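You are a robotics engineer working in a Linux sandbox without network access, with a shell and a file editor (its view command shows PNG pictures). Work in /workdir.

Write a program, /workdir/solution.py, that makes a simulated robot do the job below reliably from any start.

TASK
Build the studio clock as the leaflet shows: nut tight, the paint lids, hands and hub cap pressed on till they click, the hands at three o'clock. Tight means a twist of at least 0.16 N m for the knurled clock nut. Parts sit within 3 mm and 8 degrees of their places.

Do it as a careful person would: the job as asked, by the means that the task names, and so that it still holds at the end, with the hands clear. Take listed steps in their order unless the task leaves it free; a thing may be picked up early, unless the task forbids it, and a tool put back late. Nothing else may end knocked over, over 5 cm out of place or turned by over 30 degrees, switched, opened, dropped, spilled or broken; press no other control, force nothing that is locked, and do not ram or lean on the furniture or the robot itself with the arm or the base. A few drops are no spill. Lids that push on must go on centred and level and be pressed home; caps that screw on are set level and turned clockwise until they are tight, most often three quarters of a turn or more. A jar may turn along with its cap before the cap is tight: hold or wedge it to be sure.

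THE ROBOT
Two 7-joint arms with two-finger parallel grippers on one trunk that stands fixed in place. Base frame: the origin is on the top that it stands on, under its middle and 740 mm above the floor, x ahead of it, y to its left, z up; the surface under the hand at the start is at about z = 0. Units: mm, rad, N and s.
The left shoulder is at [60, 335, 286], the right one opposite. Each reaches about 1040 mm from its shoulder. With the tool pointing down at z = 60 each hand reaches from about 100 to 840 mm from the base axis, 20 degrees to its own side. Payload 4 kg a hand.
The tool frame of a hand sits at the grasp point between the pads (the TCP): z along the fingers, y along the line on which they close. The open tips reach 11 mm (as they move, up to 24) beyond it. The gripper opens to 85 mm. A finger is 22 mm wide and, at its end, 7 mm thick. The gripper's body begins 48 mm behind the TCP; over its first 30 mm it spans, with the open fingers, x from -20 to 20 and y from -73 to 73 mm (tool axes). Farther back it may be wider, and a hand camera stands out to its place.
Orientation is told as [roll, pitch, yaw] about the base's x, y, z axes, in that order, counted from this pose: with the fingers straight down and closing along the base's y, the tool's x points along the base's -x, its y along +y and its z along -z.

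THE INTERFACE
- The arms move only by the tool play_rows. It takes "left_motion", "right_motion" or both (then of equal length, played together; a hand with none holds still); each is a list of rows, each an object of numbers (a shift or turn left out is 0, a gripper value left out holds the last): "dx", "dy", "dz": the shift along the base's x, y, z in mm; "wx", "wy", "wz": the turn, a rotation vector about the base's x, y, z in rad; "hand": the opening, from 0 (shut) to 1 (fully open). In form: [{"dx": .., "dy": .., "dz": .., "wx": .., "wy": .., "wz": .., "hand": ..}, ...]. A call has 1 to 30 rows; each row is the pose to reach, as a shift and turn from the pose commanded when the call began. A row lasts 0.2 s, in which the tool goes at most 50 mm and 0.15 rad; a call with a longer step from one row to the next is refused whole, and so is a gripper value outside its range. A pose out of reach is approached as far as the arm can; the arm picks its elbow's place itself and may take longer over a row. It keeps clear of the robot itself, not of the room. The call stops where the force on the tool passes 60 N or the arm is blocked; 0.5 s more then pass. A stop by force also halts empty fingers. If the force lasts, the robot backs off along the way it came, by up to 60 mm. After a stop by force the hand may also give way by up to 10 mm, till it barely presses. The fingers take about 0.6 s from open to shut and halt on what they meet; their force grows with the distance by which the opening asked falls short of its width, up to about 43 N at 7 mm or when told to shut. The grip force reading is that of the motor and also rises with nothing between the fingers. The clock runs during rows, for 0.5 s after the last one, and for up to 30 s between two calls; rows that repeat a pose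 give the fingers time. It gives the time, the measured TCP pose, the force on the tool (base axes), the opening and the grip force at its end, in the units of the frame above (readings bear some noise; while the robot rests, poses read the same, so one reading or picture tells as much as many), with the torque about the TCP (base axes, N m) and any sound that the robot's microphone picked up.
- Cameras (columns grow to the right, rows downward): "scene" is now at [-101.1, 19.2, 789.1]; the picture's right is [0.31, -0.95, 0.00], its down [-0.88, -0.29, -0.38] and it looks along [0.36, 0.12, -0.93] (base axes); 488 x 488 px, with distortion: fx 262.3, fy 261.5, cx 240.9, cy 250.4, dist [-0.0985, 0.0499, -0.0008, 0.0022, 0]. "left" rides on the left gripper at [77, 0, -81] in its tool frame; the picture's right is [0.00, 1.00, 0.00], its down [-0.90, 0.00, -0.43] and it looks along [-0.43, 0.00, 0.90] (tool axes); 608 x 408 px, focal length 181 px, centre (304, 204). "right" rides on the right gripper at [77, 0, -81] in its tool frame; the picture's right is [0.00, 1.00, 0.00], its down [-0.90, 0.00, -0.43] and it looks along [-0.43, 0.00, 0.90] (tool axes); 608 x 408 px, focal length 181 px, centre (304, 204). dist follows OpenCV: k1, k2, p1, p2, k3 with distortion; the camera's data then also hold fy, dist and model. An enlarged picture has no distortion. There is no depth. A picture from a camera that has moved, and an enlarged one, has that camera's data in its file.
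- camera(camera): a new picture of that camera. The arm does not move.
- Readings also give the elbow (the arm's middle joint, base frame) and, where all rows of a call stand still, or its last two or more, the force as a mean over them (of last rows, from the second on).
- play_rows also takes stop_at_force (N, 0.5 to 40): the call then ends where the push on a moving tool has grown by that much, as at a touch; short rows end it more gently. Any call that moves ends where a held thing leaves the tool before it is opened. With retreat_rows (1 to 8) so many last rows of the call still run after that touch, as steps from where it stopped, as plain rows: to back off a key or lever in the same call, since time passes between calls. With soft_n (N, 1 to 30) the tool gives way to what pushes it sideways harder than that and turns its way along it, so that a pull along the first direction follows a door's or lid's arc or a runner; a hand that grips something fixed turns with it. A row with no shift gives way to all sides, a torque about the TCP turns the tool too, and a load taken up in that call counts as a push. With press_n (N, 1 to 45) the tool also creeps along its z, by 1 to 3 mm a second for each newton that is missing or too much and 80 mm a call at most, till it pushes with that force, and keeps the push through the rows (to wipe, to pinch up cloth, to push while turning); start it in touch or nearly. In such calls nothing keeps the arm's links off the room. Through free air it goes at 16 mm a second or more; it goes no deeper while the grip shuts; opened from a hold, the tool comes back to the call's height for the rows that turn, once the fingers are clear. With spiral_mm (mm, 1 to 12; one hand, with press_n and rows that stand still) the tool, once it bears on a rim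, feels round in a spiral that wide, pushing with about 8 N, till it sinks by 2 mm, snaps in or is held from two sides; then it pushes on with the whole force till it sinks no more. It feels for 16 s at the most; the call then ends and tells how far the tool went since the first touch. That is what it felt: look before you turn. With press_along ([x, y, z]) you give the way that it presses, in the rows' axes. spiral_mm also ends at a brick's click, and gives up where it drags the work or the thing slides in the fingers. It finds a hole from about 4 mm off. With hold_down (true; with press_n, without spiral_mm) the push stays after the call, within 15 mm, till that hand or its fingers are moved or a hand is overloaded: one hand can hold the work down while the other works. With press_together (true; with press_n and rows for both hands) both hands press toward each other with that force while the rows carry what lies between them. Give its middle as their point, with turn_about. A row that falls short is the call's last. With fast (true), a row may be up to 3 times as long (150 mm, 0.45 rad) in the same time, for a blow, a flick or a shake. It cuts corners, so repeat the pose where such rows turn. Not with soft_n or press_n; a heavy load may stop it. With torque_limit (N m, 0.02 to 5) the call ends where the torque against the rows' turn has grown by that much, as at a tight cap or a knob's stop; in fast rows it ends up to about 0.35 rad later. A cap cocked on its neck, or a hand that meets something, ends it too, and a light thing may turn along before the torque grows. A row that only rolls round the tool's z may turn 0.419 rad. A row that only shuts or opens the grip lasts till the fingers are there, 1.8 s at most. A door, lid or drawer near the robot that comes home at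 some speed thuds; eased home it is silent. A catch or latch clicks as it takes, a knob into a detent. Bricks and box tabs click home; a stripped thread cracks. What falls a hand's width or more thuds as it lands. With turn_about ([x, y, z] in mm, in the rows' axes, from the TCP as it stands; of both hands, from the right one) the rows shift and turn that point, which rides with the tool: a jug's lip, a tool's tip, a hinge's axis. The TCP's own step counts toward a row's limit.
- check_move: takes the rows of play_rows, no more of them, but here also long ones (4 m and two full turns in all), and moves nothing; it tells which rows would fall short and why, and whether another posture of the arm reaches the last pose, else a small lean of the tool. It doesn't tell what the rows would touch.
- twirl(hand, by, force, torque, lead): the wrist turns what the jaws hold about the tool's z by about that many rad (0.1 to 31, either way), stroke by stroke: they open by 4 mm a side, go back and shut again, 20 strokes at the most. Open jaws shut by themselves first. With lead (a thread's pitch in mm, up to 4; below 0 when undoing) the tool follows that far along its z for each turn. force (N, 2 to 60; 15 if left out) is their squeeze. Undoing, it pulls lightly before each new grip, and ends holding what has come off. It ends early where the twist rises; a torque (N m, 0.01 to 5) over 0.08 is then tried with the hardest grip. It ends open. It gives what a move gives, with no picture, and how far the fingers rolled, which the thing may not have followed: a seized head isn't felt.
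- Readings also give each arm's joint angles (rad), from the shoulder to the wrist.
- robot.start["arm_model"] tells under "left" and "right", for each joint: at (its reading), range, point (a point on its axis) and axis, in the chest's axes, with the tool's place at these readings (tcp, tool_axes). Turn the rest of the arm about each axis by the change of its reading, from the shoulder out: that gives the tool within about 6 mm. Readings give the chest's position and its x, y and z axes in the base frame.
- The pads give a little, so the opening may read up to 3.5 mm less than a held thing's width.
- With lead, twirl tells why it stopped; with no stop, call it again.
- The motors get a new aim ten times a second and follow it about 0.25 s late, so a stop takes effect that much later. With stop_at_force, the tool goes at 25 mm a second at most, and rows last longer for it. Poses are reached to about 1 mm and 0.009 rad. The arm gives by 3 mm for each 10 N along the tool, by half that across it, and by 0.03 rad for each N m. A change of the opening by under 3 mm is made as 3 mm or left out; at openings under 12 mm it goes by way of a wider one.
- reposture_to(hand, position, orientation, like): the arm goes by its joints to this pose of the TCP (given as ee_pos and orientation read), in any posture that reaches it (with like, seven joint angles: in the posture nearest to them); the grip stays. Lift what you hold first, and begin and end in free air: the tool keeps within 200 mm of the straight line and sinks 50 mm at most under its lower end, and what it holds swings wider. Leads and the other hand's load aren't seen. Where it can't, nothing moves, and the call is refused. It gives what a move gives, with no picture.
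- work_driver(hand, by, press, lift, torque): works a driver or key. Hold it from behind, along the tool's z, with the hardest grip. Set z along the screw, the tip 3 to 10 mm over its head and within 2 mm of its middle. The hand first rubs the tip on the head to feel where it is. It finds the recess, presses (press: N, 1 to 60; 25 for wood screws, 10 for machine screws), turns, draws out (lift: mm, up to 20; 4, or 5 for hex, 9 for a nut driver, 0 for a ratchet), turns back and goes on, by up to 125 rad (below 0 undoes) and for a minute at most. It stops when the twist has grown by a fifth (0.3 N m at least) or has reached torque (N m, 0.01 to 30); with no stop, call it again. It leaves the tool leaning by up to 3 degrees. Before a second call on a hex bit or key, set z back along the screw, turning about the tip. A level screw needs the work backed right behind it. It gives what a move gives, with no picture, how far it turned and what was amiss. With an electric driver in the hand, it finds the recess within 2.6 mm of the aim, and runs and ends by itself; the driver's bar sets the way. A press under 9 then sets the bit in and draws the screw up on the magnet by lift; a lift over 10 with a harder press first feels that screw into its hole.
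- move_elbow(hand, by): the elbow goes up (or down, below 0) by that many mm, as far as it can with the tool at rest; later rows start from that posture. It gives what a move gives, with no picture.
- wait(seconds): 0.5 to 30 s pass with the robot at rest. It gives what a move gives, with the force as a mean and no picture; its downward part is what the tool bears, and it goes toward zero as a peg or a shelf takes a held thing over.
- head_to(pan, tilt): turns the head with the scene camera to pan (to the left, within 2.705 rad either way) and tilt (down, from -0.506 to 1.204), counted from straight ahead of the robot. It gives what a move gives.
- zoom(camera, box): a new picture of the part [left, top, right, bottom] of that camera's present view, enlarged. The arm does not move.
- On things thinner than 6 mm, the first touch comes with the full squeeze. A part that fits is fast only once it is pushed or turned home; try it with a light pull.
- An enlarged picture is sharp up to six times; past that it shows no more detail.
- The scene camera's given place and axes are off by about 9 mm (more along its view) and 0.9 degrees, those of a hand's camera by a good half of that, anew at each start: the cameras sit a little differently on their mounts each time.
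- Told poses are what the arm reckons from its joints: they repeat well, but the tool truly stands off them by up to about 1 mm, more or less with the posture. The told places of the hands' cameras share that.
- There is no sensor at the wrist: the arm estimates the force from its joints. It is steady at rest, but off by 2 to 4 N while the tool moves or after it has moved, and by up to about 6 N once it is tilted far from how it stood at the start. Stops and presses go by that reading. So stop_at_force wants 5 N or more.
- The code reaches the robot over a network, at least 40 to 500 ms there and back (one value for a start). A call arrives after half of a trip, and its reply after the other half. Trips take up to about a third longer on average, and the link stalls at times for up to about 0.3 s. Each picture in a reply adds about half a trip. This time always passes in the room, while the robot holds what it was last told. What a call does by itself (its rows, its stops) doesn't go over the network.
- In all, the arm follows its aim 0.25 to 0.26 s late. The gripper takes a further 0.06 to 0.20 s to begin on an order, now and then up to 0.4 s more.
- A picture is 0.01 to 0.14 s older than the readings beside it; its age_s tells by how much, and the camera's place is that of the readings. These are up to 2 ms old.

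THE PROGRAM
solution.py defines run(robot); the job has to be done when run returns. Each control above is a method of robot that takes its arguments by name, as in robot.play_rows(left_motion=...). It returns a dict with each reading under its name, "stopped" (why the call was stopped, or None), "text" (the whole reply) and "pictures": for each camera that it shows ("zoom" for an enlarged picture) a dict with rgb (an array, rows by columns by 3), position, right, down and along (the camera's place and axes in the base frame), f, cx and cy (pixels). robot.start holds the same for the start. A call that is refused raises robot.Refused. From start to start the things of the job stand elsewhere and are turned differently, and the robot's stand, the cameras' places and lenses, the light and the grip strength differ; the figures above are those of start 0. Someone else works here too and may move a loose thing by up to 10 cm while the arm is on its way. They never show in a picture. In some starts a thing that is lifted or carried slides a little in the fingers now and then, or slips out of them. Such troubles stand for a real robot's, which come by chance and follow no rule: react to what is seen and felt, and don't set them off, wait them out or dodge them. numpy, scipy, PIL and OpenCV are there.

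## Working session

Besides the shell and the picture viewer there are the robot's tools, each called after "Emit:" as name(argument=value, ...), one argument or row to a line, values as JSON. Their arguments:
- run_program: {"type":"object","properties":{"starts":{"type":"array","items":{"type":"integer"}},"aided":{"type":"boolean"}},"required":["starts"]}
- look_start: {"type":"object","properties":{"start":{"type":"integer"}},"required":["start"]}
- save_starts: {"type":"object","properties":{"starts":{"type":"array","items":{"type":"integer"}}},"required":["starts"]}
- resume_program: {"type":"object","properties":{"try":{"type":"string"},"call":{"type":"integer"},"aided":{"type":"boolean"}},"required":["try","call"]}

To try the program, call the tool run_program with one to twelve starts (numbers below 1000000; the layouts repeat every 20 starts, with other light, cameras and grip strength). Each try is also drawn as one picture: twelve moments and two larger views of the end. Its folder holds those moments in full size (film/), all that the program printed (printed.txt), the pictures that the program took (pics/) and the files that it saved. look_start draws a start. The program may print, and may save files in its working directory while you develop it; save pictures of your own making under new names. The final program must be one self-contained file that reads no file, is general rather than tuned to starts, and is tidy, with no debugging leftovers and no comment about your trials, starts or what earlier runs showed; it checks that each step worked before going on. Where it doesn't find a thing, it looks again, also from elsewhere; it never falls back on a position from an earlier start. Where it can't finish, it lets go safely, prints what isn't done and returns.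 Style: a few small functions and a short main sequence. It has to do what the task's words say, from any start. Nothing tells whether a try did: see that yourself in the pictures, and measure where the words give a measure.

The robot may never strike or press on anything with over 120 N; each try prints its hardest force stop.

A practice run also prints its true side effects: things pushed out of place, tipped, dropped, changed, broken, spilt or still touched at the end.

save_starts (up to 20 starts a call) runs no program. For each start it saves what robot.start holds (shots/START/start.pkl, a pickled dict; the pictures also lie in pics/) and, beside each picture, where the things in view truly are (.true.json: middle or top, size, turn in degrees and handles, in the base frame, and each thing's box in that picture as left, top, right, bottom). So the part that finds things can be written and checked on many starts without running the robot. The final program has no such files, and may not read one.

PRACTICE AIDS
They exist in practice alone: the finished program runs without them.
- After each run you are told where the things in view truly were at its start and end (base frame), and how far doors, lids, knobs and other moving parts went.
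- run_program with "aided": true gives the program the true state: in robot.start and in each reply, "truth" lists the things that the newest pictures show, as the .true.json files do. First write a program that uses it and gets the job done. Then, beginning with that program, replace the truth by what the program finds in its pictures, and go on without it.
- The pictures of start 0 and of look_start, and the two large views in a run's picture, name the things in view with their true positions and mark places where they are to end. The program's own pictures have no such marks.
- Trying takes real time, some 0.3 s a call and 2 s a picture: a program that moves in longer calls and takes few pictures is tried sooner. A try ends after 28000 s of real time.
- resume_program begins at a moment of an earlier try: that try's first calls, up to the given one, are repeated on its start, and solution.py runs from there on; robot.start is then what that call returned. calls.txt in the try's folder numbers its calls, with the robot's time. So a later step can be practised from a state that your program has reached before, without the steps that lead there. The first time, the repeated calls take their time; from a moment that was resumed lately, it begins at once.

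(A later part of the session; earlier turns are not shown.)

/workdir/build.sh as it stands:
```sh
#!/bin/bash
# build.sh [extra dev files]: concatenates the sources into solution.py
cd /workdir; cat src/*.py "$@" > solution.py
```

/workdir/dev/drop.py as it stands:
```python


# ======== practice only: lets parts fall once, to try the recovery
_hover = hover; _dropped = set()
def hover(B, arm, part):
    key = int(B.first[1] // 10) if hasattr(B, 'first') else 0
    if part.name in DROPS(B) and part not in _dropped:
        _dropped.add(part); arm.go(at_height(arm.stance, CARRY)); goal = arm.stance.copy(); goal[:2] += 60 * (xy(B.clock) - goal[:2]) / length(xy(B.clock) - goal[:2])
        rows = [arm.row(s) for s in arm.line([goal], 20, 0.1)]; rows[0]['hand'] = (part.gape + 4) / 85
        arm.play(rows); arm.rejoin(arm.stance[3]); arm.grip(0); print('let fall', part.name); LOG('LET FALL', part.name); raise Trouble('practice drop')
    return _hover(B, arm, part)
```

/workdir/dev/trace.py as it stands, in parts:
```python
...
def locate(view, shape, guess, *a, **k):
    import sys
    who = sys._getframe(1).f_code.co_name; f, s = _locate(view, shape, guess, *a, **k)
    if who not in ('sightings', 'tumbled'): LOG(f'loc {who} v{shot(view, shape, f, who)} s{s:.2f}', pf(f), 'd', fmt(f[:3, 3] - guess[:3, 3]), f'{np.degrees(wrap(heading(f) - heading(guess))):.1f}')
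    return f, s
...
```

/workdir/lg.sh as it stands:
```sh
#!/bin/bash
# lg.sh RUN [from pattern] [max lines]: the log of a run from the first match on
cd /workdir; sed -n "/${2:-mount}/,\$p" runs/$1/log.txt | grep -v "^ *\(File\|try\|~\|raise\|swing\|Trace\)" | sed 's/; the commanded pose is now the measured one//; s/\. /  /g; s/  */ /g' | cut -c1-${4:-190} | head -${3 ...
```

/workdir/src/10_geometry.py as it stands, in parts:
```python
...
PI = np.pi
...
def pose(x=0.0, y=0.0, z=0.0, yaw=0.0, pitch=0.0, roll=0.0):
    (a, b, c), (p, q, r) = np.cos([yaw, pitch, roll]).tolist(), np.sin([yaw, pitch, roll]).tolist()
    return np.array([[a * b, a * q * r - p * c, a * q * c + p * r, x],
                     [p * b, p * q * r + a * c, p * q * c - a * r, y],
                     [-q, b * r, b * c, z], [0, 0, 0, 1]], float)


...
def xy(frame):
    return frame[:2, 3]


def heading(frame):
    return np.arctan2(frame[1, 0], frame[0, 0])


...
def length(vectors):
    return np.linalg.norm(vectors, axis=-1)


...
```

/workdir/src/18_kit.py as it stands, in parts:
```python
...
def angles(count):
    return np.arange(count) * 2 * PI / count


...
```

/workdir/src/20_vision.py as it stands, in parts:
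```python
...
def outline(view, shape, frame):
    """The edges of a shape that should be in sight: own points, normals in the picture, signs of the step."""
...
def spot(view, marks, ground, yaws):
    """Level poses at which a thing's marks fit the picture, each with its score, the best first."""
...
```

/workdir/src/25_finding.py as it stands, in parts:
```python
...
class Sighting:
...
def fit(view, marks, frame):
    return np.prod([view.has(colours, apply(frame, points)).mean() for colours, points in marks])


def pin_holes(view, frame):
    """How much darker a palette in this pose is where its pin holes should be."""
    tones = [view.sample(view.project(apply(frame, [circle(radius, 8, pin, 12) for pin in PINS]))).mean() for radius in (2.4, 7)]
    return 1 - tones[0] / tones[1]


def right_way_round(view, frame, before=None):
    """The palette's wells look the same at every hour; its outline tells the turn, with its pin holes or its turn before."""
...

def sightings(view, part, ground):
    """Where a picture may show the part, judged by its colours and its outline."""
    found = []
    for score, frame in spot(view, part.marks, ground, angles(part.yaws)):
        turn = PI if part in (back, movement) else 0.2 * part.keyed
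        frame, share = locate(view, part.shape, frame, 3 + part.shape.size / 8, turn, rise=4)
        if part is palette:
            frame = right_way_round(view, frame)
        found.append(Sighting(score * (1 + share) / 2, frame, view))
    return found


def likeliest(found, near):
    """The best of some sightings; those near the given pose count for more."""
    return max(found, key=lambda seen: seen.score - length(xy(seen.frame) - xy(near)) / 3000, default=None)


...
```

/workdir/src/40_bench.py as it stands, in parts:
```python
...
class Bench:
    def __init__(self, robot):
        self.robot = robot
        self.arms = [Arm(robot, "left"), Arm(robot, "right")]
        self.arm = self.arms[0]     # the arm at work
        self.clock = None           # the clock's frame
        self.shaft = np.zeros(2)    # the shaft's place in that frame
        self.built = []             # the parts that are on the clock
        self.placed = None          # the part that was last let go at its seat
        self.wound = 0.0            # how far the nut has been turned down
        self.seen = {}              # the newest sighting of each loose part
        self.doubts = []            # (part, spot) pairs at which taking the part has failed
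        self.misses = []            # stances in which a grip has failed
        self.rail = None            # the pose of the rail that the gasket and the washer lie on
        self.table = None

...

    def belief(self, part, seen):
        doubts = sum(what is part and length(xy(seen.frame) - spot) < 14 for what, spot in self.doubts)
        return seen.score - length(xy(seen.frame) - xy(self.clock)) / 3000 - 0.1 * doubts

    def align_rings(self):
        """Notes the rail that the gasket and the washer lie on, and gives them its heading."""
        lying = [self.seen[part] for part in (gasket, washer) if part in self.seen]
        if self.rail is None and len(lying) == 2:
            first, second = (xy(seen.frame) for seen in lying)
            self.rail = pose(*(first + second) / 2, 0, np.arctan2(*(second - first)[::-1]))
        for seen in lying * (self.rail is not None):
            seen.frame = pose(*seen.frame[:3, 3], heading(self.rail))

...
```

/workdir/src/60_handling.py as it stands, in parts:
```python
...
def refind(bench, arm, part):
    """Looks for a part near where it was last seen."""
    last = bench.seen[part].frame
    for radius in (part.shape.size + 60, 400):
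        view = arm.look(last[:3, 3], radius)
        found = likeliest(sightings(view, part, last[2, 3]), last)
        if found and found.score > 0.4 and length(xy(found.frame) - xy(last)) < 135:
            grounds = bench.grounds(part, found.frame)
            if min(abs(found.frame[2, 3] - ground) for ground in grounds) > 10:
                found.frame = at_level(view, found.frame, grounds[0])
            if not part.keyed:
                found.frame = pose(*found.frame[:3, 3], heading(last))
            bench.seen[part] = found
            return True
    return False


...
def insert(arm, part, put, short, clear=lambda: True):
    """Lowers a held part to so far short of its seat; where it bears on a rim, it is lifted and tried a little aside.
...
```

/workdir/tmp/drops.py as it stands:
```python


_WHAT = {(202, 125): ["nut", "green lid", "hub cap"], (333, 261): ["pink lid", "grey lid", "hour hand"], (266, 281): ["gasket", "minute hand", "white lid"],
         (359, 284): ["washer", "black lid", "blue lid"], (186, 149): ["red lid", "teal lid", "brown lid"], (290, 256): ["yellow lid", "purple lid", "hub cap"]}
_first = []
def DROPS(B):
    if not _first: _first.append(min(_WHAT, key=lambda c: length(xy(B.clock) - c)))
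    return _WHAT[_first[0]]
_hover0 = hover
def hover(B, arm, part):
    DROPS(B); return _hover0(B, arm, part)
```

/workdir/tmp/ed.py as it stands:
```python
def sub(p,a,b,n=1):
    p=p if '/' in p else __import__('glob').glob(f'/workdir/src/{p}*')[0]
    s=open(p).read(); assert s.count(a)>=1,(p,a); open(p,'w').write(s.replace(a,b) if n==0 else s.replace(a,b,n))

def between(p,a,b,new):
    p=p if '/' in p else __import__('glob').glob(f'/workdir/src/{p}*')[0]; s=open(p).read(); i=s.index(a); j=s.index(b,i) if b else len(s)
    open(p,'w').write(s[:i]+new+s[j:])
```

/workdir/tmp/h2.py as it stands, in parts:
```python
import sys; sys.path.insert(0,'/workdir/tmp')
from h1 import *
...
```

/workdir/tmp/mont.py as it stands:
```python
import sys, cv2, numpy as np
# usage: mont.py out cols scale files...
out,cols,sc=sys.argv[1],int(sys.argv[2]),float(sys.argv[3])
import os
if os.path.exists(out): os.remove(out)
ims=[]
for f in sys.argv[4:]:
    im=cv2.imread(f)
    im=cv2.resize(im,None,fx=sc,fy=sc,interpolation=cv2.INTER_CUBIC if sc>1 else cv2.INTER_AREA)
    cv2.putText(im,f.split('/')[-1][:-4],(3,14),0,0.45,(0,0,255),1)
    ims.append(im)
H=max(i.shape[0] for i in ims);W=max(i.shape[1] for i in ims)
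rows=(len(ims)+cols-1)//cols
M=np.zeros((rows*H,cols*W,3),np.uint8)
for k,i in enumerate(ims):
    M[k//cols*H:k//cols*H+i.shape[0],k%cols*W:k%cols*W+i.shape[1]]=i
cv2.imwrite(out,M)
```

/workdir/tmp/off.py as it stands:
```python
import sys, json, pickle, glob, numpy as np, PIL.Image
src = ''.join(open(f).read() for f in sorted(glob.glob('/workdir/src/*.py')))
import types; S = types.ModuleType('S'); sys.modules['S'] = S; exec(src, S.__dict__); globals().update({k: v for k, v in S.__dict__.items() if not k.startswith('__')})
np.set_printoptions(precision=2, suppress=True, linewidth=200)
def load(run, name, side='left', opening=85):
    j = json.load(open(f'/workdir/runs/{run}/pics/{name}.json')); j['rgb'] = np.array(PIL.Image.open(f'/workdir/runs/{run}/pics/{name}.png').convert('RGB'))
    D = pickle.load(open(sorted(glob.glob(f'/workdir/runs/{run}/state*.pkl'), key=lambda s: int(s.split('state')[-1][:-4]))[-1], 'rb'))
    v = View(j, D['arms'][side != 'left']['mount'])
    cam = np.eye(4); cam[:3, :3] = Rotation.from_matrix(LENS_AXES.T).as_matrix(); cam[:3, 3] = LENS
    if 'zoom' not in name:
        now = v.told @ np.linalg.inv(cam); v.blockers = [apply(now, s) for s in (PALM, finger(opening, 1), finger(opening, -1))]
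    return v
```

```bash
cd /workdir && export OMP_NUM_THREADS=1; python - <<'EOF'
import sys; sys.path.insert(0,'/workdir/tmp')
from ed import *
between('25','def sightings','def likeliest','''def sightings(view, part, ground, before=None):
    """Where a picture may show the part, judged by its colours and its outline."""
    found, guesses = [], spot(view, part.marks, ground, angles(part.yaws))
    if part is palette and before is not None:
        guesses.append((fit(view, part.marks, before), before))
    for score, frame in guesses:
        turn = PI if part in (back, movement) else 0.2 * part.keyed
        frame, share = locate(view, part.shape, frame, 3 + part.shape.size / 8, turn, rise=4)
        if part is palette:
            found.append(Sighting(share * (1 + score) / 2, right_way_round(view, frame), view))
        else:
            found.append(Sighting(score * (1 + share) / 2, frame, view))
    return found


''')
sub('60','sightings(view, part, last[2, 3]), last)','sightings(view, part, last[2, 3], last), last)')
sub('40','''        self.seen = {}
        for part, seen in sorted(found, key=lambda pair: -self.belief(*pair)):
''','''        found.sort(key=lambda pair: -self.belief(*pair))
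        self.seen = {}
        for part, seen in found:
''')
between('40','    def belief','    def align_rings','''    def belief(self, part, seen):
        """A sighting counts for more where the part lay before, and for less where it has misled."""
        def near(spot):
            return length(xy(seen.frame) - spot) < 14

        doubts = sum(what is part and near(spot) for what, spot in self.doubts)
        known = part in self.seen and near(xy(self.seen[part].frame))
        return seen.score - length(xy(seen.frame) - xy(self.clock)) / 3000 - 0.1 * doubts + 0.2 * known

''')
EOF
cat > tmp/a.py <<'EOF'
from off import *
for run, n, f in (('052_start14', '163_left', pose(424.9, 572.9, 29, np.radians(-6))), ('051_start12', '165_left', pose(321.7, 415.7, 29, np.radians(7.9)))):
    v = load(run, n)
    for s in sightings(v, palette, 29, f): print(s.score, s.frame[:3,3], np.degrees(heading(s.frame)), pin_holes(v, s.frame))
EOF
cd tmp && python a.py; cd ..; ./lg.sh 052_start12 "mount nut" 200 170 | grep -v "loc seek\|loc measure\|crossing\|choose\|refind" | sed -n '1,12p;40,100p'
```

```text
0.11585884353741496 [381.68 526.06  30.45] -138.32115737926296 0.0049614906
0.1994047619047619 [562.75 559.07  29.03] 23.9738786882915 -0.0038980246
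0.19496268656716417 [402.53 726.31  29.21] 112.94444728698149 0.17347133
0.7410714285714286 [425.04 573.62  28.98] -6.030441995580753 0.6215258
0.15397775876817796 [294.68 464.63  30.48] 48.48855813741922 0.0052839518
0.15401785714285715 [176.86 356.41  28.48] -143.68568825385705 0.015995145
0.7619047619047619 [320.51 414.79  28.69] 7.86132360400287 0.60870135
 mount nut #182 t361
 bring nut #182 t361
 take nut #182 t361
 lower 0.0 [347.15 -67.4 9.38 3.14 0 ] F[ 0.2 -0.7 1.2] o34.4 
 grip 0 -> [347.15 -67.45 9.58 3.14 0 ] F[ 0.2 -0.6 1.2] o21.6 
 grip 0 -> [312.25 -18.95 89.88 3.14 0 ] F[ 1.2 -1.4 0.5] o0.0 
 LET FALL nut
 !! TROUBLE practice drop
 recover nut #194 t380
 look_for nut #195 t381
 find_clock #195 t381
 seek_clock True [216.66 111.31 -0.47 -58.76 0 ]
 lower 0.3 [217.17 112.94 34.27 0.79 -0 ] F[-1.6 0.7 0.9] o29.1 
 grip 0 -> [217.07 112.94 34.27 0.79 -0 ] F[-1.9 0.9 0.9] o22.4 
 wind 25.92 twist 0.02 wound 11.8 o22.4
 loc sight_clock v62 s0.98 [217.34 112.34 0.21 -58.27 0.29] d [ 0.24 -0.32 -0.16] -0.0
 grip 29 -> [216.47 112.87 34.1 -3.93 0 ] F[2.6 0.3 0.8] o29.7 
 lower 0.3 [217.08 113.22 34.27 0.78 -0 ] F[0 0.5 1.9] o29.7 
 grip 0 -> [217.12 113.02 34.46 0.79 -0 ] F[-0.2 0.1 2.3] o22.4 
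 wind 21.21 twist -0.10 wound 16.5 o22.4
 loc sight_clock v63 s0.98 [217.58 112.19 0.24 -58.1 0.29] d [ 0.24 -0.14 0.03] 0.2
 grip 29 -> [217.1 112.47 34.08 -3.93 -0 ] F[-1.2 0.5 0.5] o29.7 
 lower -0.7 [217.62 112.25 33.28 0.79 -0 ] F[ 0.7 -0.2 -0.1] o29.7 
 grip 0 -> [217.65 112.22 33.48 0.79 -0 ] F[ 0.9 -0.4 0.3] o22.4 
 wind 16.50 twist 0.06 wound 21.2 o22.4
 loc sight_clock v64 s0.98 [217.13 112.64 0.22 -58.05 0.28] d [-0.45 0.45 -0.02] 0.0
 grip 29 -> [216.66 112.97 34.57 -3.92 -0 ] F[ 0.6 -0.3 1.3] o29.7 
 lower -0.1 [217.32 113.18 33.9 0.78 0 ] F[-0.3 0.3 0.3] o29.7 
 grip 0 -> [217.22 112.58 34.6 0.78 0 ] F[ 0 -0.4 1.7] o22.4 
 wind 11.78 twist 0.04 wound 25.9 o22.4
 loc sight_clock v65 s0.99 [217.01 112.35 -0.03 -58.32 0.29] d [-0.12 -0.29 -0.25] -0.3
 grip 29 -> [216.43 112.8 34.18 -3.93 -0 ] F[0.2 0.1 1.5] o29.7 
 lower 0.5 [217.38 112.95 34.48 0.79 0 ] F[-0.5 -0.7 0.8] o29.7 
 grip 0 -> [216.58 112.75 34.18 0.79 0 ] F[-1.2 -1.4 1.2] o22.4 
 wind 7.07 twist 0.04 wound 30.6 o22.4
 loc sight_clock v66 s0.97 [217.11 112.78 0.24 -58.05 0.3 ] d [0.1 0.42 0.26] 0.3
 grip 29 -> [217.02 112.92 34.07 -3.92 0 ] F[-0.4 0.7 0.8] o29.7 
 lower 0.4 [216.67 113.03 34.4 0.79 0 ] F[-0.5 1.6 0 ] o29.7 
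 grip 0 -> [216.77 112.93 34.4 0.79 0 ] F[0 1.2 0.1] o22.4 
 wind 2.36 twist -0.11 wound 33.0 o22.4
 loc sight_clock v67 s0.98 [217.03 112.74 0.05 -58.17 0.17] d [-0.08 -0.04 -0.19] -0.1
 wind 0.20 twist -0.10 wound 33.2 o22.4
 loc sight_clock v68 s0.97 [217.06 112.78 0.23 -58.17 0.2 ] d [0.03 0.04 0.18] 0.0
 wind 0.20 twist 0.11 wound 33.4 o22.4
 loc sight_clock v69 s0.97 [216.93 112.87 0.11 -58.19 0.18] d [-0.13 0.08 -0.13] -0.0
 wind 0.20 twist -0.14 wound 33.6 o22.4
 loc sight_clock v70 s0.98 [216.95 112.7 0.25 -58.19 0.21] d [ 0.02 -0.16 0.14] 0.0
 wind 0.20 twist 0.06 wound 33.8 o22.4
 loc sight_clock v71 s0.99 [216.83 112.93 0.22 -58.19 0.2 ] d [-0.12 0.22 -0.03] 0.0
 wind 0.20 twist 0.08 wound 34.0 o22.4
 loc sight_clock v72 s0.98 [216.71 112.75 0.16 -58.21 0.25] d [-0.12 -0.18 -0.05] -0.0
 wind 0.20 twist -0.05 wound 34.2 o22.4
 loc sight_clock v73 s0.97 [216.82 113 0.13 -58.2 0.21] d [ 0.11 0.25 -0.03] 0.0
 wind 0.20 twist -0.03 wound 34.4 o22.4
 loc sight_clock v74 s0.96 [216.83 113.08 0.22 -58.18 0.27] d [0.01 0.08 0.09] 0.0
 wind 0.20 twist 0.06 wound 34.6 o22.4
 loc sight_clock v75 s0.95 [216.92 112.77 0.04 -58.2 0.25] d [ 0.09 -0.31 -0.18] -0.0
 wind 0.20 twist -0.05 wound 34.8 o22.4
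 loc sight_clock v76 s0.94 [216.81 112.95 -0.01 -58.23 0.25] d [-0.11 0.18 -0.05] -0.0
 wind 0.20 twist 0.05 wound 35.0 o22.4
 loc sight_clock v77 s0.95 [216.92 113.01 0.3 -58.19 0.28] d [0.12 0.06 0.31] 0.0
 grip 29 -> [216.83 113.16 34.18 -3.57 0 ] F[-0.8 0.6 1.5] o29.7 
 lower -0.0 [217.05 112.82 33.98 0.79 -0 ] F[-1 0.5 1.9] o29.7 
 grip 0 -> [216.81 112.95 33.98 0.79 -0 ] F[-1.7 0.7 2 ] o21.6 
 loc sight_clock v78 s1.00 [216.85 113.11 -0.21 -58.21 0.28] d [-0.07 0.1 -0.51] -0.0
 wind 0.20 twist -0.05 wound 35.2 o21.3
 loc sight_clock v79 s1.00 [216.57 112.88 -0.11 -58.17 0.27] d [-0.28 -0.23 0.09] 0.0
 wind 0.20 twist -0.07 wound 35.4 o21.3
 loc sight_clock v80 s1.00 [216.8 113.11 -0.06 -58.18 0.31] d [0.23 0.23 0.05] -0.0
 wind 0.20 twist 0.05 wound 35.6 o21.3
 loc sight_clock v81 s1.00 [216.89 112.7 -0.11 -58.19 0.28] d [ 0.09 -0.41 -0.05] -0.0
 wind 0.20 twist 0.10 wound 35.8 o21.3
 loc sight_clock v82 s1.00 [216.84 112.77 -0.17 -58.2 0.27] d [-0.04 0.07 -0.06] -0.0
```

```bash
cd /workdir && ./lg.sh 052_start12 "wound 37.0" 26 120 | grep -v "loc seek"; echo; ./lg.sh 052_start12 "LET FALL nut" 34 150 | grep "survey nut\|survey .*nut\|measure\|tumbled\|lower\|righting" | cut -c1-140
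```

```text
 wind 0.20 twist -0.01 wound 37.0 o21.3
 loc sight_clock v88 s0.99 [216.81 113.04 0.08 -58.22 0.2 ] d [0.18 0.12 0.28] -0.0
 wind 0.20 twist 0.06 wound 37.2 o21.3
 loc sight_clock v89 s0.97 [216.67 113.15 0.04 -58.21 0.13] d [-0.15 0.11 -0.04] 0.0
 wind 0.20 twist 0.06 wound 37.4 o21.3
 loc sight_clock v90 s0.96 [216.77 113.05 -0.2 -58.26 0.13] d [ 0.1 -0.1 -0.24] -0.1
 wind 0.20 twist 0.13 wound 37.6 o20.7
 loc sight_clock v91 s0.97 [216.64 113.15 -0.2 -58.36 0.11] d [-0.13 0.1 0 ] -0.1
 wind 0.20 twist 0.22 wound 37.8 o20.7
 loc sight_clock v92 s0.98 [216.66 113.09 -0.07 -58.47 0.05] d [ 0.02 -0.05 0.12] -0.1
 wind 0.20 twist 0.29 wound 38.0 o21.3
 loc sight_clock v93 s0.98 [216.31 112.5 0.03 -59.28 0.04] d [-0.35 -0.6 0.1 ] -0.8
 wind 0.20 twist 0.40 wound 38.2 o21.6
 loc sight_clock v94 s0.98 [216.5 112.82 -0.06 -59.5 0.09] d [ 0.19 0.32 -0.09] -0.2
 wind 0.17 twist 0.26 wound 38.4 o22.4
 loc sight_clock v95 s0.97 [216.61 112.57 -0.25 -59.53 0.13] d [ 0.1 -0.25 -0.19] -0.0
 wind 0.17 twist 0.24 wound 38.5 o22.4
 loc sight_clock v96 s0.95 [216.44 112.75 -0.23 -59.52 0.11] d [-0.17 0.18 0.03] 0.0
 press 1.5 None [217.52 112.66 36.3 -2.75 0 ] F[ 0.9 0.4 -0.2] o22.4 
 grip 29 -> [217.53 112.83 37.7 -2.75 0 ] F[1.4 0.1 3.4] o29.7 
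 find_clock #352 t633
 seek_clock True [216.33 111.7 -0.18 -59.79 0 ]
 stance_over left [215.9 112.28 82 1.57 0 ]
 loc sight_clock v99 s1.00 [215.71 111.65 -0.16 -59.78 0.11] d [-0.62 -0.05 0.02] 0.0

 survey nut 0.94[335 -49.] hour 0.90[386 -45.] teal 0.89[ 307 -148.] minute 0.85[432 -36.] purple 0.85[ 227 -199.] white 0.84[ 408 -242.] bl
 loc measure v56 s0.98 [334.49 -49.18 7.37 0 0 ] d [ 0.26 0.24 -2.39] 0.0
 lower 0.1 [334.31 -49.66 8.36 -2.1 -0 ] F[1.1 0.2 0 ] o34.4 
 lower -0.8 [216.85 112.03 37.82 -1.56 -0.01] F[-0.3 -1.1 -0.4] o22.4 
```

```bash
cd /workdir && sed -i 's/\["nut", "green lid", "hub cap"\]/["teal lid", "hub cap"]/' tmp/drops.py && ./build.sh dev/trace.py dev/drop.py tmp/drops.py && python -c "import solution" && echo ok
```

```text
ok
```

Emit:
run_program(
  starts=[12,14,15,17,18,2],
  aided=true,
)

```text
start 12: the program ran to its end; ended at 1572 s after 883 calls; force stops 0; side effects: none; picture: runs/053_start12/film.png
truly, at the start (base frame, mm): clock back middle [202.0, 125.0, 15.0], turned 81.0 degrees; clock movement middle [438.0, 49.0, 31.0], turned 22.0 degrees; rubber gasket middle [240.0, -60.0, 17.0], turned -90.0 degrees; wooden palette middle [286.0, 411.0, 34.0], turned 8.0 degrees; brass washer middle [290.0, -60.0, 17.0], turned -90.0 degrees; knurled clock nut middle [348.0, -67.0, 13.0], turned -75.0 degrees; yellow paint lid middle [187.0, -37.0, 11.0], turned -120.0 degrees; orange paint lid middle [207.0, -299.0, 11.0], turned -74.0 degrees; red paint lid middle [299.0, -324.0, 11.0], turned 47.0 degrees; pink paint lid middle [372.0, -155.0, 11.0], turned -98.0 degrees; purple paint lid middle [225.0, -197.0, 11.0], turned -166.0 degrees; blue paint lid middle [322.0, -242.0, 11.0], turned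 -110.0 degrees; teal paint lid middle [306.0, -149.0, 11.0], turned -82.0 degrees; green paint lid middle [535.0, -120.0, 11.0], turned -20.0 degrees; brown paint lid middle [69.0, -143.0, 11.0], turned -75.0 degrees; black paint lid middle [457.0, -185.0, 11.0], turned -100.0 degrees
truly, at the end (base frame, mm): clock back middle [217.0, 110.0, 15.0], turned -64.0 degrees; clock movement middle [222.0, 112.0, 35.0], turned -64.0 degrees; wooden palette middle [202.0, 142.0, 26.0], turned -64.0 degrees; knurled clock nut middle [217.0, 109.0, 36.0], turned -160.0 degrees; yellow paint lid middle [289.0, 144.0, 36.0], turned -96.0 degrees; orange paint lid middle [297.0, 103.0, 36.0], turned -109.0 degrees; red paint lid middle [283.0, 64.0, 36.0], turned 57.0 degrees; pink paint lid middle [252.0, 37.0, 36.0], turned -89.0 degrees; purple paint lid middle [211.0, 30.0, 36.0], turned -156.0 degrees; blue paint lid middle [172.0, 44.0, 36.0], turned -115.0 degrees; teal paint lid middle [145.0, 75.0, 36.0], turned -92.0 degrees; green paint lid middle [137.0, 116.0, 36.0], turned -9.0 degrees; brown paint lid middle [151.0, 155.0, 36.0], turned 131.0 degrees; black paint lid middle [183.0, 182.0, 36.0], turned -149.0 degrees; grey paint lid middle [223.0, 189.0, 36.0], turned -144.0 degrees; white paint lid middle [262.0, 175.0, 36.0], turned -117.0 degrees
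let fall teal lid
#442 practice drop
#732 minute hand is not where it was
#769 minute hand is not where it was
#806 minute hand is not where it was
#843 minute hand is not where it was
#880 minute hand is not where it was
Stopped: the minute hand is not where it was. Not fitted: minute hand, hub cap
built 18 cpu 119

start 14: the program ran to its end; ended at 321 s after 145 calls; force stops 0; side effects: none; picture: runs/053_start14/film.png
truly, at the start (base frame, mm): clock back middle [333.0, 261.0, 15.0], turned -33.0 degrees; clock movement middle [554.0, -65.0, 31.0], turned 72.0 degrees; rubber gasket middle [216.0, 52.0, 17.0], turned -92.0 degrees; wooden palette middle [389.0, 578.0, 34.0], turned -6.0 degrees; brass washer middle [266.0, 50.0, 17.0], turned -92.0 degrees; knurled clock nut middle [317.0, 61.0, 13.0], turned 143.0 degrees; yellow paint lid middle [136.0, 0.0, 11.0], turned 25.0 degrees; orange paint lid middle [265.0, -260.0, 11.0], turned -22.0 degrees; red paint lid middle [275.0, -204.0, 11.0], turned 101.0 degrees; pink paint lid middle [253.0, -47.0, 11.0], turned -105.0 degrees; purple paint lid middle [325.0, -152.0, 11.0], turned -85.0 degrees; blue paint lid middle [409.0, -82.0, 11.0], turned -86.0 degrees; teal paint lid middle [319.0, -37.0, 11.0], turned -86.0 degrees; green paint lid middle [459.0, -32.0, 11.0], turned -108.0 degrees; brown paint lid middle [153.0, -68.0, 11.0], turned 39.0 degrees; black paint lid middle [359.0, -104.0, 11.0], turned -27.0 degrees
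truly, at the end (base frame, mm): clock back middle [333.0, 261.0, 15.0], turned -33.0 degrees; clock movement middle [335.0, 265.0, 35.0], turned -32.0 degrees; rubber gasket middle [217.0, 63.0, 14.0], turned -92.0 degrees; wooden palette middle [389.0, 578.0, 34.0], turned -6.0 degrees; brass washer middle [266.0, 50.0, 17.0], turned -92.0 degrees; knurled clock nut middle [317.0, 61.0, 13.0], turned 143.0 degrees; yellow paint lid middle [136.0, 0.0, 11.0], turned 25.0 degrees; orange paint lid middle [265.0, -260.0, 11.0], turned -22.0 degrees; red paint lid middle [275.0, -204.0, 11.0], turned 101.0 degrees; pink paint lid middle [253.0, -47.0, 11.0], turned -105.0 degrees; purple paint lid middle [325.0, -152.0, 11.0], turned -85.0 degrees; blue paint lid middle [409.0, -82.0, 11.0], turned -86.0 degrees; teal paint lid middle [319.0, -37.0, 11.0], turned -86.0 degrees; green paint lid middle [459.0, -32.0, 11.0], turned -108.0 degrees; brown paint lid middle [153.0, -68.0, 11.0], turned 39.0 degrees; black paint lid middle [359.0, -104.0, 11.0], turned -27.0 degrees
#91 right arm  row 3 (right hand): held thing left tool; command
#109 gasket is not where it was
#117 gasket is not where it was
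#125 gasket is not where it was
#133 gasket is not where it was
#141 gasket is not where it was
Stopped: the gasket is not where it was. Not fitted: gasket, palette, washer, nut, pink lid, red lid, orange lid, yellow lid, green lid, teal lid, blue lid, purple lid, white lid, grey lid, black lid, brown lid, hour hand, minute hand, hub cap
built 1 cpu 63

start 15: the program ran to its end; ended at 532 s after 243 calls; force stops 0; side effects: none; picture: runs/053_start15/film.png
truly, at the start (base frame, mm): clock back middle [266.0, 281.0, 15.0], turned 168.0 degrees; clock movement middle [512.0, -130.0, 31.0], turned -149.0 degrees; rubber gasket middle [218.0, 58.0, 17.0], turned -92.0 degrees; wooden palette middle [306.0, 560.0, 34.0], turned 7.0 degrees; brass washer middle [268.0, 56.0, 17.0], turned -92.0 degrees; knurled clock nut middle [315.0, 55.0, 13.0], turned -92.0 degrees; yellow paint lid middle [152.0, -86.0, 11.0], turned -10.0 degrees; orange paint lid middle [359.0, -223.0, 11.0], turned 70.0 degrees; red paint lid middle [342.0, -173.0, 11.0], turned 68.0 degrees; pink paint lid middle [350.0, -66.0, 11.0], turned -85.0 degrees; purple paint lid middle [225.0, -279.0, 11.0], turned 23.0 degrees; blue paint lid middle [231.0, -45.0, 11.0], turned 50.0 degrees; teal paint lid middle [295.0, -37.0, 11.0], turned -97.0 degrees; green paint lid middle [431.0, -36.0, 11.0], turned -68.0 degrees; brown paint lid middle [279.0, -159.0, 11.0], turned -78.0 degrees; black paint lid middle [512.0, -43.0, 11.0], turned -114.0 degrees
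truly, at the end (base frame, mm): clock back middle [266.0, 281.0, 15.0], turned 168.0 degrees; clock movement middle [264.0, 276.0, 35.0], turned 168.0 degrees; rubber gasket middle [225.0, 90.0, 9.0], turned 88.0 degrees; wooden palette middle [306.0, 560.0, 34.0], turned 7.0 degrees; brass washer middle [266.0, 60.0, 17.0], turned -92.0 degrees; knurled clock nut middle [313.0, 58.0, 13.0], turned -93.0 degrees; yellow paint lid middle [152.0, -86.0, 11.0], turned -10.0 degrees; orange paint lid middle [359.0, -223.0, 11.0], turned 70.0 degrees; red paint lid middle [342.0, -173.0, 11.0], turned 68.0 degrees; pink paint lid middle [350.0, -66.0, 11.0], turned -85.0 degrees; purple paint lid middle [225.0, -279.0, 11.0], turned 23.0 degrees; blue paint lid middle [231.0, -45.0, 11.0], turned 50.0 degrees; teal paint lid middle [295.0, -37.0, 11.0], turned -97.0 degrees; green paint lid middle [431.0, -36.0, 11.0], turned -68.0 degrees; brown paint lid middle [279.0, -159.0, 11.0], turned -78.0 degrees; black paint lid middle [512.0, -43.0, 11.0], turned -114.0 degrees
let fall gasket
#94 practice drop
#138 gasket has slipped in fingers
#162 gasket has slipped in fingers
#185 gasket has slipped in fingers
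#209 gasket has slipped in fingers
#233 gasket has slipped in fingers
Stopped: the gasket has slipped in the fingers. Not fitted: gasket, palette, washer, nut, pink lid, red lid, orange lid, yellow lid, green lid, teal lid, blue lid, purple lid, white lid, grey lid, black lid, brown lid, hour hand, minute hand, hub cap
built 1 cpu 81

start 17: the program ran to its end; ended at 483 s after 262 calls; force stops 0; side effects: none; picture: runs/053_start17/film.png
truly, at the start (base frame, mm): clock back middle [359.0, 284.0, 15.0], turned -109.0 degrees; clock movement middle [497.0, -110.0, 31.0], turned 34.0 degrees; rubber gasket middle [214.0, 65.0, 17.0], turned -87.0 degrees; wooden palette middle [293.0, 563.0, 34.0], turned 1.0 degrees; brass washer middle [264.0, 68.0, 17.0], turned -87.0 degrees; knurled clock nut middle [321.0, 83.0, 13.0], turned -28.0 degrees; yellow paint lid middle [223.0, -30.0, 11.0], turned -103.0 degrees; orange paint lid middle [162.0, -129.0, 11.0], turned 114.0 degrees; red paint lid middle [355.0, -180.0, 11.0], turned 17.0 degrees; pink paint lid middle [353.0, -26.0, 11.0], turned -89.0 degrees; purple paint lid middle [323.0, -257.0, 11.0], turned 27.0 degrees; blue paint lid middle [340.0, -89.0, 11.0], turned -94.0 degrees; teal paint lid middle [310.0, -21.0, 11.0], turned -93.0 degrees; green paint lid middle [395.0, -42.0, 11.0], turned -72.0 degrees; brown paint lid middle [94.0, 61.0, 11.0], turned 21.0 degrees; black paint lid middle [420.0, -100.0, 11.0], turned -116.0 degrees
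truly, at the end (base frame, mm): clock movement middle [362.0, 288.0, 35.0], turned -41.0 degrees; wooden palette middle [332.0, 308.0, 26.0], turned -42.0 degrees; brass washer middle [268.0, 89.0, 9.0], turned -87.0 degrees; knurled clock nut middle [323.0, 83.0, 13.0], turned -29.0 degrees; yellow paint lid middle [223.0, -30.0, 11.0], turned -103.0 degrees; orange paint lid middle [162.0, -129.0, 11.0], turned 114.0 degrees; red paint lid middle [355.0, -180.0, 11.0], turned 17.0 degrees; pink paint lid middle [353.0, -26.0, 11.0], turned -89.0 degrees; purple paint lid middle [323.0, -257.0, 11.0], turned 27.0 degrees; blue paint lid middle [340.0, -89.0, 11.0], turned -94.0 degrees; teal paint lid middle [310.0, -21.0, 11.0], turned -93.0 degrees; green paint lid middle [395.0, -42.0, 11.0], turned -72.0 degrees; brown paint lid middle [94.0, 61.0, 11.0], turned 21.0 degrees; black paint lid middle [420.0, -100.0, 11.0], turned -116.0 degrees; grey paint lid middle [268.0, -193.0, 11.0], turned 72.0 degrees; white paint lid middle [254.0, -77.0, 11.0], turned -19.0 degrees
let fall washer
#169 practice drop
#209 washer is not between fingers
#220 washer is not between fingers
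#236 washer is not between fingers
#247 washer is not between fingers
#258 washer is not between fingers
Stopped: the washer is not between the fingers. Not fitted: washer, nut, pink lid, red lid, orange lid, yellow lid, green lid, teal lid, blue lid, purple lid, white lid, grey lid, black lid, brown lid, hour hand, minute hand, hub cap
built 3 cpu 78

start 18: the program ran to its end; ended at 1527 s after 875 calls; force stops 0; side effects: none; picture: runs/053_start18/film.png
truly, at the start (base frame, mm): clock back middle [186.0, 149.0, 15.0], turned 15.0 degrees; clock movement middle [430.0, 174.0, 31.0], turned 146.0 degrees; rubber gasket middle [218.0, -60.0, 17.0], turned -91.0 degrees; wooden palette middle [340.0, 423.0, 34.0], turned -7.0 degrees; brass washer middle [268.0, -61.0, 17.0], turned -91.0 degrees; knurled clock nut middle [244.0, -10.0, 11.0], turned 149.0 degrees; yellow paint lid middle [162.0, -78.0, 11.0], turned 61.0 degrees; orange paint lid middle [200.0, -161.0, 11.0], turned -109.0 degrees; red paint lid middle [224.0, -274.0, 11.0], turned 75.0 degrees; pink paint lid middle [339.0, -142.0, 11.0], turned 25.0 degrees; purple paint lid middle [285.0, -327.0, 11.0], turned 157.0 degrees; blue paint lid middle [362.0, -214.0, 11.0], turned -138.0 degrees; teal paint lid middle [263.0, -142.0, 11.0], turned -93.0 degrees; green paint lid middle [472.0, -148.0, 11.0], turned -62.0 degrees; brown paint lid middle [251.0, -212.0, 11.0], turned -112.0 degrees; black paint lid middle [422.0, -151.0, 11.0], turned 18.0 degrees
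truly, at the end (base frame, mm): clock back middle [186.0, 148.0, 15.0], turned 11.0 degrees; wooden palette middle [150.0, 141.0, 26.0], turned 11.0 degrees; brass washer middle [186.0, 147.0, 31.0], turned -6.0 degrees; knurled clock nut middle [186.0, 148.0, 36.0], turned 136.0 degrees; yellow paint lid middle [171.0, 226.0, 36.0], turned -33.0 degrees; orange paint lid middle [212.0, 223.0, 36.0], turned 171.0 degrees; red paint lid middle [246.0, 200.0, 36.0], turned 85.0 degrees; pink paint lid middle [264.0, 162.0, 36.0], turned 20.0 degrees; purple paint lid middle [261.0, 121.0, 36.0], turned -178.0 degrees; blue paint lid middle [238.0, 87.0, 36.0], turned 173.0 degrees; teal paint lid middle [200.0, 69.0, 36.0], turned -8.0 degrees; green paint lid middle [159.0, 72.0, 36.0], turned -8.0 degrees; brown paint lid middle [125.0, 95.0, 36.0], turned -107.0 degrees; black paint lid middle [107.0, 133.0, 36.0], turned 58.0 degrees; grey paint lid middle [110.0, 174.0, 36.0], turned -72.0 degrees; white paint lid middle [134.0, 208.0, 36.0], turned -67.0 degrees
let fall red lid
#368 practice drop
let fall teal lid
#518 practice drop
let fall brown lid
#708 practice drop
The green lid does not seem to be in its place.
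The blue lid does not seem to be in its place.
built 20 cpu 135

start 2: the program ran to its end; ended at 1721 s after 941 calls; force stops 0; side effects: none; picture: runs/053_start2/film.png
truly, at the start (base frame, mm): clock back middle [290.0, 256.0, 15.0], turned 140.0 degrees; clock movement middle [569.0, -76.0, 31.0], turned -99.0 degrees; rubber gasket middle [240.0, 40.0, 17.0], turned -90.0 degrees; wooden palette middle [259.0, 558.0, 34.0], turned -12.0 degrees; brass washer middle [290.0, 40.0, 17.0], turned -90.0 degrees; knurled clock nut middle [337.0, 40.0, 13.0], turned -90.0 degrees; yellow paint lid middle [220.0, -52.0, 11.0], turned -110.0 degrees; orange paint lid middle [181.0, -171.0, 11.0], turned 54.0 degrees; red paint lid middle [229.0, -106.0, 11.0], turned -160.0 degrees; pink paint lid middle [367.0, -51.0, 11.0], turned -89.0 degrees; purple paint lid middle [259.0, -177.0, 11.0], turned 125.0 degrees; blue paint lid middle [356.0, -132.0, 11.0], turned -94.0 degrees; teal paint lid middle [269.0, -39.0, 11.0], turned 31.0 degrees; green paint lid middle [462.0, -66.0, 11.0], turned -91.0 degrees; brown paint lid middle [113.0, -41.0, 11.0], turned -38.0 degrees; black paint lid middle [400.0, -124.0, 11.0], turned -54.0 degrees
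truly, at the end (base frame, mm): clock back middle [290.0, 254.0, 15.0], turned 39.0 degrees; wooden palette middle [262.0, 231.0, 26.0], turned 39.0 degrees; brass washer middle [290.0, 254.0, 31.0], turned -142.0 degrees; knurled clock nut middle [290.0, 254.0, 36.0], turned -180.0 degrees; yellow paint lid middle [240.0, 316.0, 36.0], turned -166.0 degrees; orange paint lid middle [278.0, 333.0, 36.0], turned 47.0 degrees; red paint lid middle [319.0, 328.0, 36.0], turned -152.0 degrees; pink paint lid middle [352.0, 304.0, 36.0], turned -20.0 degrees; purple paint lid middle [369.0, 266.0, 36.0], turned -179.0 degrees; blue paint lid middle [364.0, 225.0, 36.0], turned -71.0 degrees; teal paint lid middle [340.0, 191.0, 36.0], turned 24.0 degrees; green paint lid middle [302.0, 175.0, 36.0], turned -68.0 degrees; brown paint lid middle [261.0, 179.0, 36.0], turned 106.0 degrees; black paint lid middle [227.0, 204.0, 36.0], turned -46.0 degrees; grey paint lid middle [211.0, 242.0, 36.0], turned 67.0 degrees; white paint lid middle [215.0, 283.0, 36.0], turned -80.0 degrees
let fall yellow lid
#403 practice drop
let fall purple lid
#546 practice drop
let fall hub cap
#772 practice drop
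The orange lid does not seem to be in its place.
The grey lid does not seem to be in its place.
built 20 cpu 149
```

```bash
cd /workdir; ./lg.sh 053_start12 "mount minute" 24 250 | grep -v "loc seek"; echo ==== 14; ./lg.sh 053_start14 "mount gasket" 40 200 | grep -v "loc seek"; echo ==== 15; ./lg.sh 053_start15 "LET FALL" 34 160 | tail -20; echo ==== 17;  ./lg.sh 053_start17 "LET FALL" 40 160 | tail -26
```

```text
 mount minute hand #663 t1165
 bring minute hand #663 t1165
 take minute hand #663 t1165
 choose 0.6 right [432.4 -36.39 9.82 -1.57 0 ] [217.41 110.23 53.98 0.45 0 ] final True
 refind True 0.58 [431.79 -36.62 7.59 -89.83 0 ]
 choose 0.7 right [431.79 -36.62 9.29 -1.57 0 ] [217.41 110.23 53.98 0.45 0 ] final True
 loc measure v184 s0.87 [431.81 -36.43 7.17 -89.89 0 ] d [ 0.03 0.2 -0.41] -0.1
 crossing [431.82 -36.62 6.82]
 lower -0.6 [432 -37 7.96 -1.57 0 ] F[-0.3 -1.2 1.3] o26.9 
 grip 0 -> [432.25 -37 8.36 -1.57 0 ] F[ 0.1 -1.4 2.1] o14.3 
 hover right minute hand #672 t1179
 loc check_hold v185 s0.88 [217.97 111.01 75.82 20.13 0.18] d [0.98 0.62 0 ] -5.8
 held v186 s0.44 [-0 -1.67 8.75] [-0 0 0.]
 loc sight_clock v187 s0.88 [216.9 109.65 0.02 -64.32 0.15] d [-0.25 -0.6 0.04] -0.0
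 insert right minute hand #676 t1186
 lower -0.5 [216.83 109.74 55.35 0.55 0.01] F[ 0.1 -0.8 0.8] o14.3 
 press 17 None [216.73 109.41 53.29 0.55 0.01] F[ 0.2 -2.7 16.8] o14.3 
 press 25 None [216.82 109.89 51.2 0.55 0.01] F[-0.1 -2 24.6] o14.0 
 press 1.5 None [216.59 108.97 51.51 0.55 0.02] F[0 1.3 1.3] o14.0 
 grip 22 -> [216.59 108.87 51.41 0.55 0.02] F[0.1 0.4 0.8] o22.1 
 tamp minute hand #683 t1200
 stance_over right [217.16 109.63 82 0.45 0 ]
 loc sight_clock v188 s0.86 [216.86 109.83 -0 -64.34 0.14] d [-0.05 0.18 -0.03] -0.0
 lower 0.0 [216.94 110.07 66.37 0.44 -0 ] F[-1.1 0 1.6] o8.1 
==== 14
 mount gasket #79 t209
 bring gasket #79 t209
 take gasket #79 t209
 choose 0.7 right [216.54 49.93 11.36 -3.17 0.1 ] [332.79 261.26 15.83 -1.62 0.1 ] final True
 refind True 0.98 [216.18 51.5 17.71 -1.7 0 ]
 choose 0.1 right [216.18 51.5 13.21 -3.17 0 ] [332.77 260.82 15.83 -1.62 0 ] final True
 loc measure v19 s0.64 [216.61 51.75 15.87 -1.7 0 ] d [ 0.43 0.25 -1.84] 0.0
 crossing [216.12 51.64 15.05]
 lower 0.1 [216 51.6 10.6 -3.17 0 ] F[0.4 0.6 1.8] o41.2 
 grip 22 -> [216.2 51.7 11.5 -3.17 0 ] F[0.1 0.1 1.5] o25.2 stopped in row 1 (right hand): the held thing left the tool
 hover right gasket #90 t228
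 move stopped in row [216.1 51.95 90.2 -3.17 0 ] F[ 0.5 1.1 -0.6] o23.7 stopped in row 3 (right hand): the held thing left the tool q[ 1.05 0.51 -0.18 1.9 0.13 0.74 -1.33]
 !! TROUBLE the right arm was stopped: stopped in row 3 (right hand): the held thing left the tool
 recover gasket #91 t230
 set_down right gasket #91 t230
 move fell short [217 53.29 14.16 -3.17 0 ] F[2.3 1 8.4] o21.2 q[ 1.09 0.66 -0.13 1.97 0.17 0.52 -1.36]
 move fell short [216.78 55.44 13.17 -3.18 0 ] F[ 0 2.7 12 ] o22.0 q[ 1.09 0.67 -0.13 1.96 0.16 0.52 -1.37]
 lower 2.6 [216.78 55.44 13.17 -3.18 0 ] F[ 0 2.7 12 ] o22.0 
 grip 36 -> [216.78 55.37 12.97 -3.18 0 ] F[-0.2 -1 0.4] o36.0 
 move fell short [215.5 51.06 83.86 -3.18 -0 ] F[ 0.8 -0.2 0.5] o36.0 q[ 1.06 0.52 -0.17 1.9 0.12 0.74 -1.33]
 find_clock #97 t239
 seek_clock True [333.55 257.46 0.57 -32.37 0 ]
 bring gasket #101 t254
 take gasket #101 t254
 choose 0.2 left [216.68 55.42 11.5 3.1 0 ] [333.38 257.7 16.07 2.58 0 ] final True
 refind True 0.77 [216.02 63.55 12.16 -2.28 0 ]
 choose 0.3 left [216.02 63.55 7.66 3.1 0 ] [333.38 257.7 16.07 2.58 0 ] final True
 loc measure v24 s0.24 [215.28 63.29 11.37 -2.28 0 ] d [-0.74 -0.26 -0.79] 0.0
 crossing [215.99 63.38 12.71]
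 !! TROUBLE the gasket is not where it was
 recover gasket #109 t269
 grip 45 -> [215.71 63.22 39.8 3.1 0 ] F[-0.8 0.8 -0.6] o44.9 
 bring gasket #111 t272
 take gasket #111 t272
 choose 0.3 left [216.02 63.55 7.66 3.1 0 ] [333.38 257.7 16.07 2.58 0 ] final True
 refind True 0.82 [215.99 63.77 10.09 -2.28 0 ]
==== 15
 survey #104 t235
 survey washer 1.00[268 56.] palette 1.00[342 564.] nut 0.98[315 55.] pink 0.87[350 -66.] brown 0.89[ 278 -158.] red 0.86[ 341 -172.] blue 0.81[232 -44.] gasket
 bring gasket #124 t269
 take gasket #124 t269
 choose 3.2 right [224.54 84.74 11.41 -0.03 0 ] [265.84 282.35 15.65 -1.52 0 ] final True
 refind True 0.95 [220.61 85.5 10.77 -1.79 0 ]
 choose 0.1 right [220.61 85.5 10.07 -1.34 0 ] [265.84 282.35 19.45 -1.52 0 ] final True
 loc measure v26 s0.61 [220.72 84.69 6.88 -1.79 0 ] d [ 0.11 -0.81 -3.89] 0.0
 crossing [220.51 85.52 8.39]
 lower 0.1 [220.4 85.4 7.8 -1.34 0 ] F[1.8 0.2 2.2] o40.3 
 grip 22 -> [220.59 86.25 9.78 -1.34 0 ] F[0.9 0 4.9] o21.6 
 hover right gasket #136 t301
 loc check_hold v27 s0.10 [262.81 282.51 80.59 -12.39 0.17] d [-3.11 0.48 0 ] 0.0
 held v28 s0.16 [-0 -2.04 9.56] [-0 0 0.]
 !! TROUBLE the gasket has slipped in the fingers
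 recover gasket #138 t304
 set_down right gasket #138 t304
 move fell short [220.18 86.09 9.87 -1.35 0 ] F[ 2.2 -1.1 7.2] o21.6 q[ 0.82 0.8 -0.58 1.84 0.67 0.7 0 ]
 lower 2.2 [220.18 86.09 9.87 -1.35 0 ] F[ 2.2 -1.1 7.2] o21.6 
 grip 36 -> [220.18 85.87 9.88 -1.35 0 ] F[2.4 0.1 2.8] o36.7 
==== 17
 bring washer #198 t374
 take washer #198 t374
 choose 1.4 right [273.3 88.04 11.76 -3.09 0 ] [358.38 284.4 25.59 -1.78 0 ] final True
 refind True 0.67 [271.42 87.46 9.22 2.79 0 ]
 choose 0.3 right [271.42 87.46 8.52 -2.31 0 ] [358.38 284.4 28.39 -1.78 0 ] final True
 loc measure v48 s0.78 [271.99 87.02 8.39 2.79 0 ] d [ 0.57 -0.44 -0.83] 0.0
 crossing [271.68 87.23 8.32]
 lower 0.1 [271.43 87.24 7.68 -2.31 0 ] F[1.1 2.6 0.2] o36.7 
 grip 18 -> [271.83 88.1 9.26 -2.31 0 ] F[0.8 2.1 2.8] o17.6 
 !! TROUBLE the washer is not between the fingers
 recover washer #209 t398
 grip 32 -> [271.53 86.8 7.36 -2.31 0 ] F[2.1 1.9 0.8] o31.6 
 bring washer #211 t400
 take washer #211 t400
 choose 0.3 right [271.96 86.99 7.62 -1.78 0 ] [358.38 284.4 28.39 -1.78 0 ] final True
 refind True 1.00 [267.02 88.03 7.91 2.79 0 ]
 choose 0.4 right [267.02 88.03 7.21 -1.78 0 ] [358.38 284.4 28.39 -1.78 0 ] final True
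 loc measure v49 s0.81 [268.39 88.34 8.01 2.79 0 ] d [1.37 0.31 0.09] 0.0
 crossing [267.63 87.93 7.09]
 lower 0.4 [268.16 88.13 6.79 -1.78 0 ] F[0.1 0.1 3.7] o36.4 
 grip 18 -> [268.65 89.21 9.4 -1.78 0.01] F[1.1 1.5 8 ] o14.0 
 !! TROUBLE the washer is not between the fingers
 recover washer #220 t412
 grip 32 -> [268.85 89.21 9.4 -1.78 0.01] F[1.2 1.7 0.9] o31.6 
 bring washer #222 t415
 take washer #222 t415
```

```bash
cd /workdir && ./lg.sh 053_start12 "tamp minute" 22 170 | grep -v "loc seek" | tail -17; python tmp/mont.py tmp/m.png 3 0.7 runs/053_start12/v18[589].jpg runs/053_start14/v024.jpg runs/053_start15/v02[67].jpg
```

```text
 lower 0.0 [216.94 110.07 66.37 0.44 -0 ] F[-1.1 0 1.6] o8.1 
 press 22 None [217.13 110.63 60.88 0.45 -0 ] F[-1.4 -1.6 22.7] o8.4 
 press 30 None [217.28 110.48 59.97 0.45 -0 ] F[-0.5 0.1 28.7] o8.4 heard: snap
 press 1.5 None [216.54 106.85 60.15 0.44 0.01] F[-0.5 1.3 0.4] o8.1 
 grip 20 -> [216.54 106.85 60.15 0.44 0.01] F[-0.5 0.8 0.4] o19.9 
 grip 40 -> [216.81 110.46 81.96 0.44 0 ] F[ 0.4 -0.9 -0.5] o40.0 
 loc sight_clock v189 s0.87 [216.83 110.05 -0.07 -64.41 0.13] d [-0.03 0.22 -0.07] -0.1
 loc sits v190 s0.80 [216.38 109.79 52.23 19.69 0 ] d [-0.7 -0.23 0 ] -5.9
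 sits False
 recover minute hand #695 t1217
 look_for minute hand #696 t1219
 find_clock #696 t1219
 seek_clock True [216.86 109.52 -0.4 -64.78 0 ]
 stance_over left [217.11 109.5 82 0.44 0 ]
 loc sight_clock v193 s0.88 [216.34 109.68 0.52 -64.85 0.17] d [-0.52 0.16 0.92] -0.1
 loc sits v194 s0.72 [215.68 109.26 52.82 19.19 0 ] d [-0.91 -0.39 0 ] -6.0
 sits False
```

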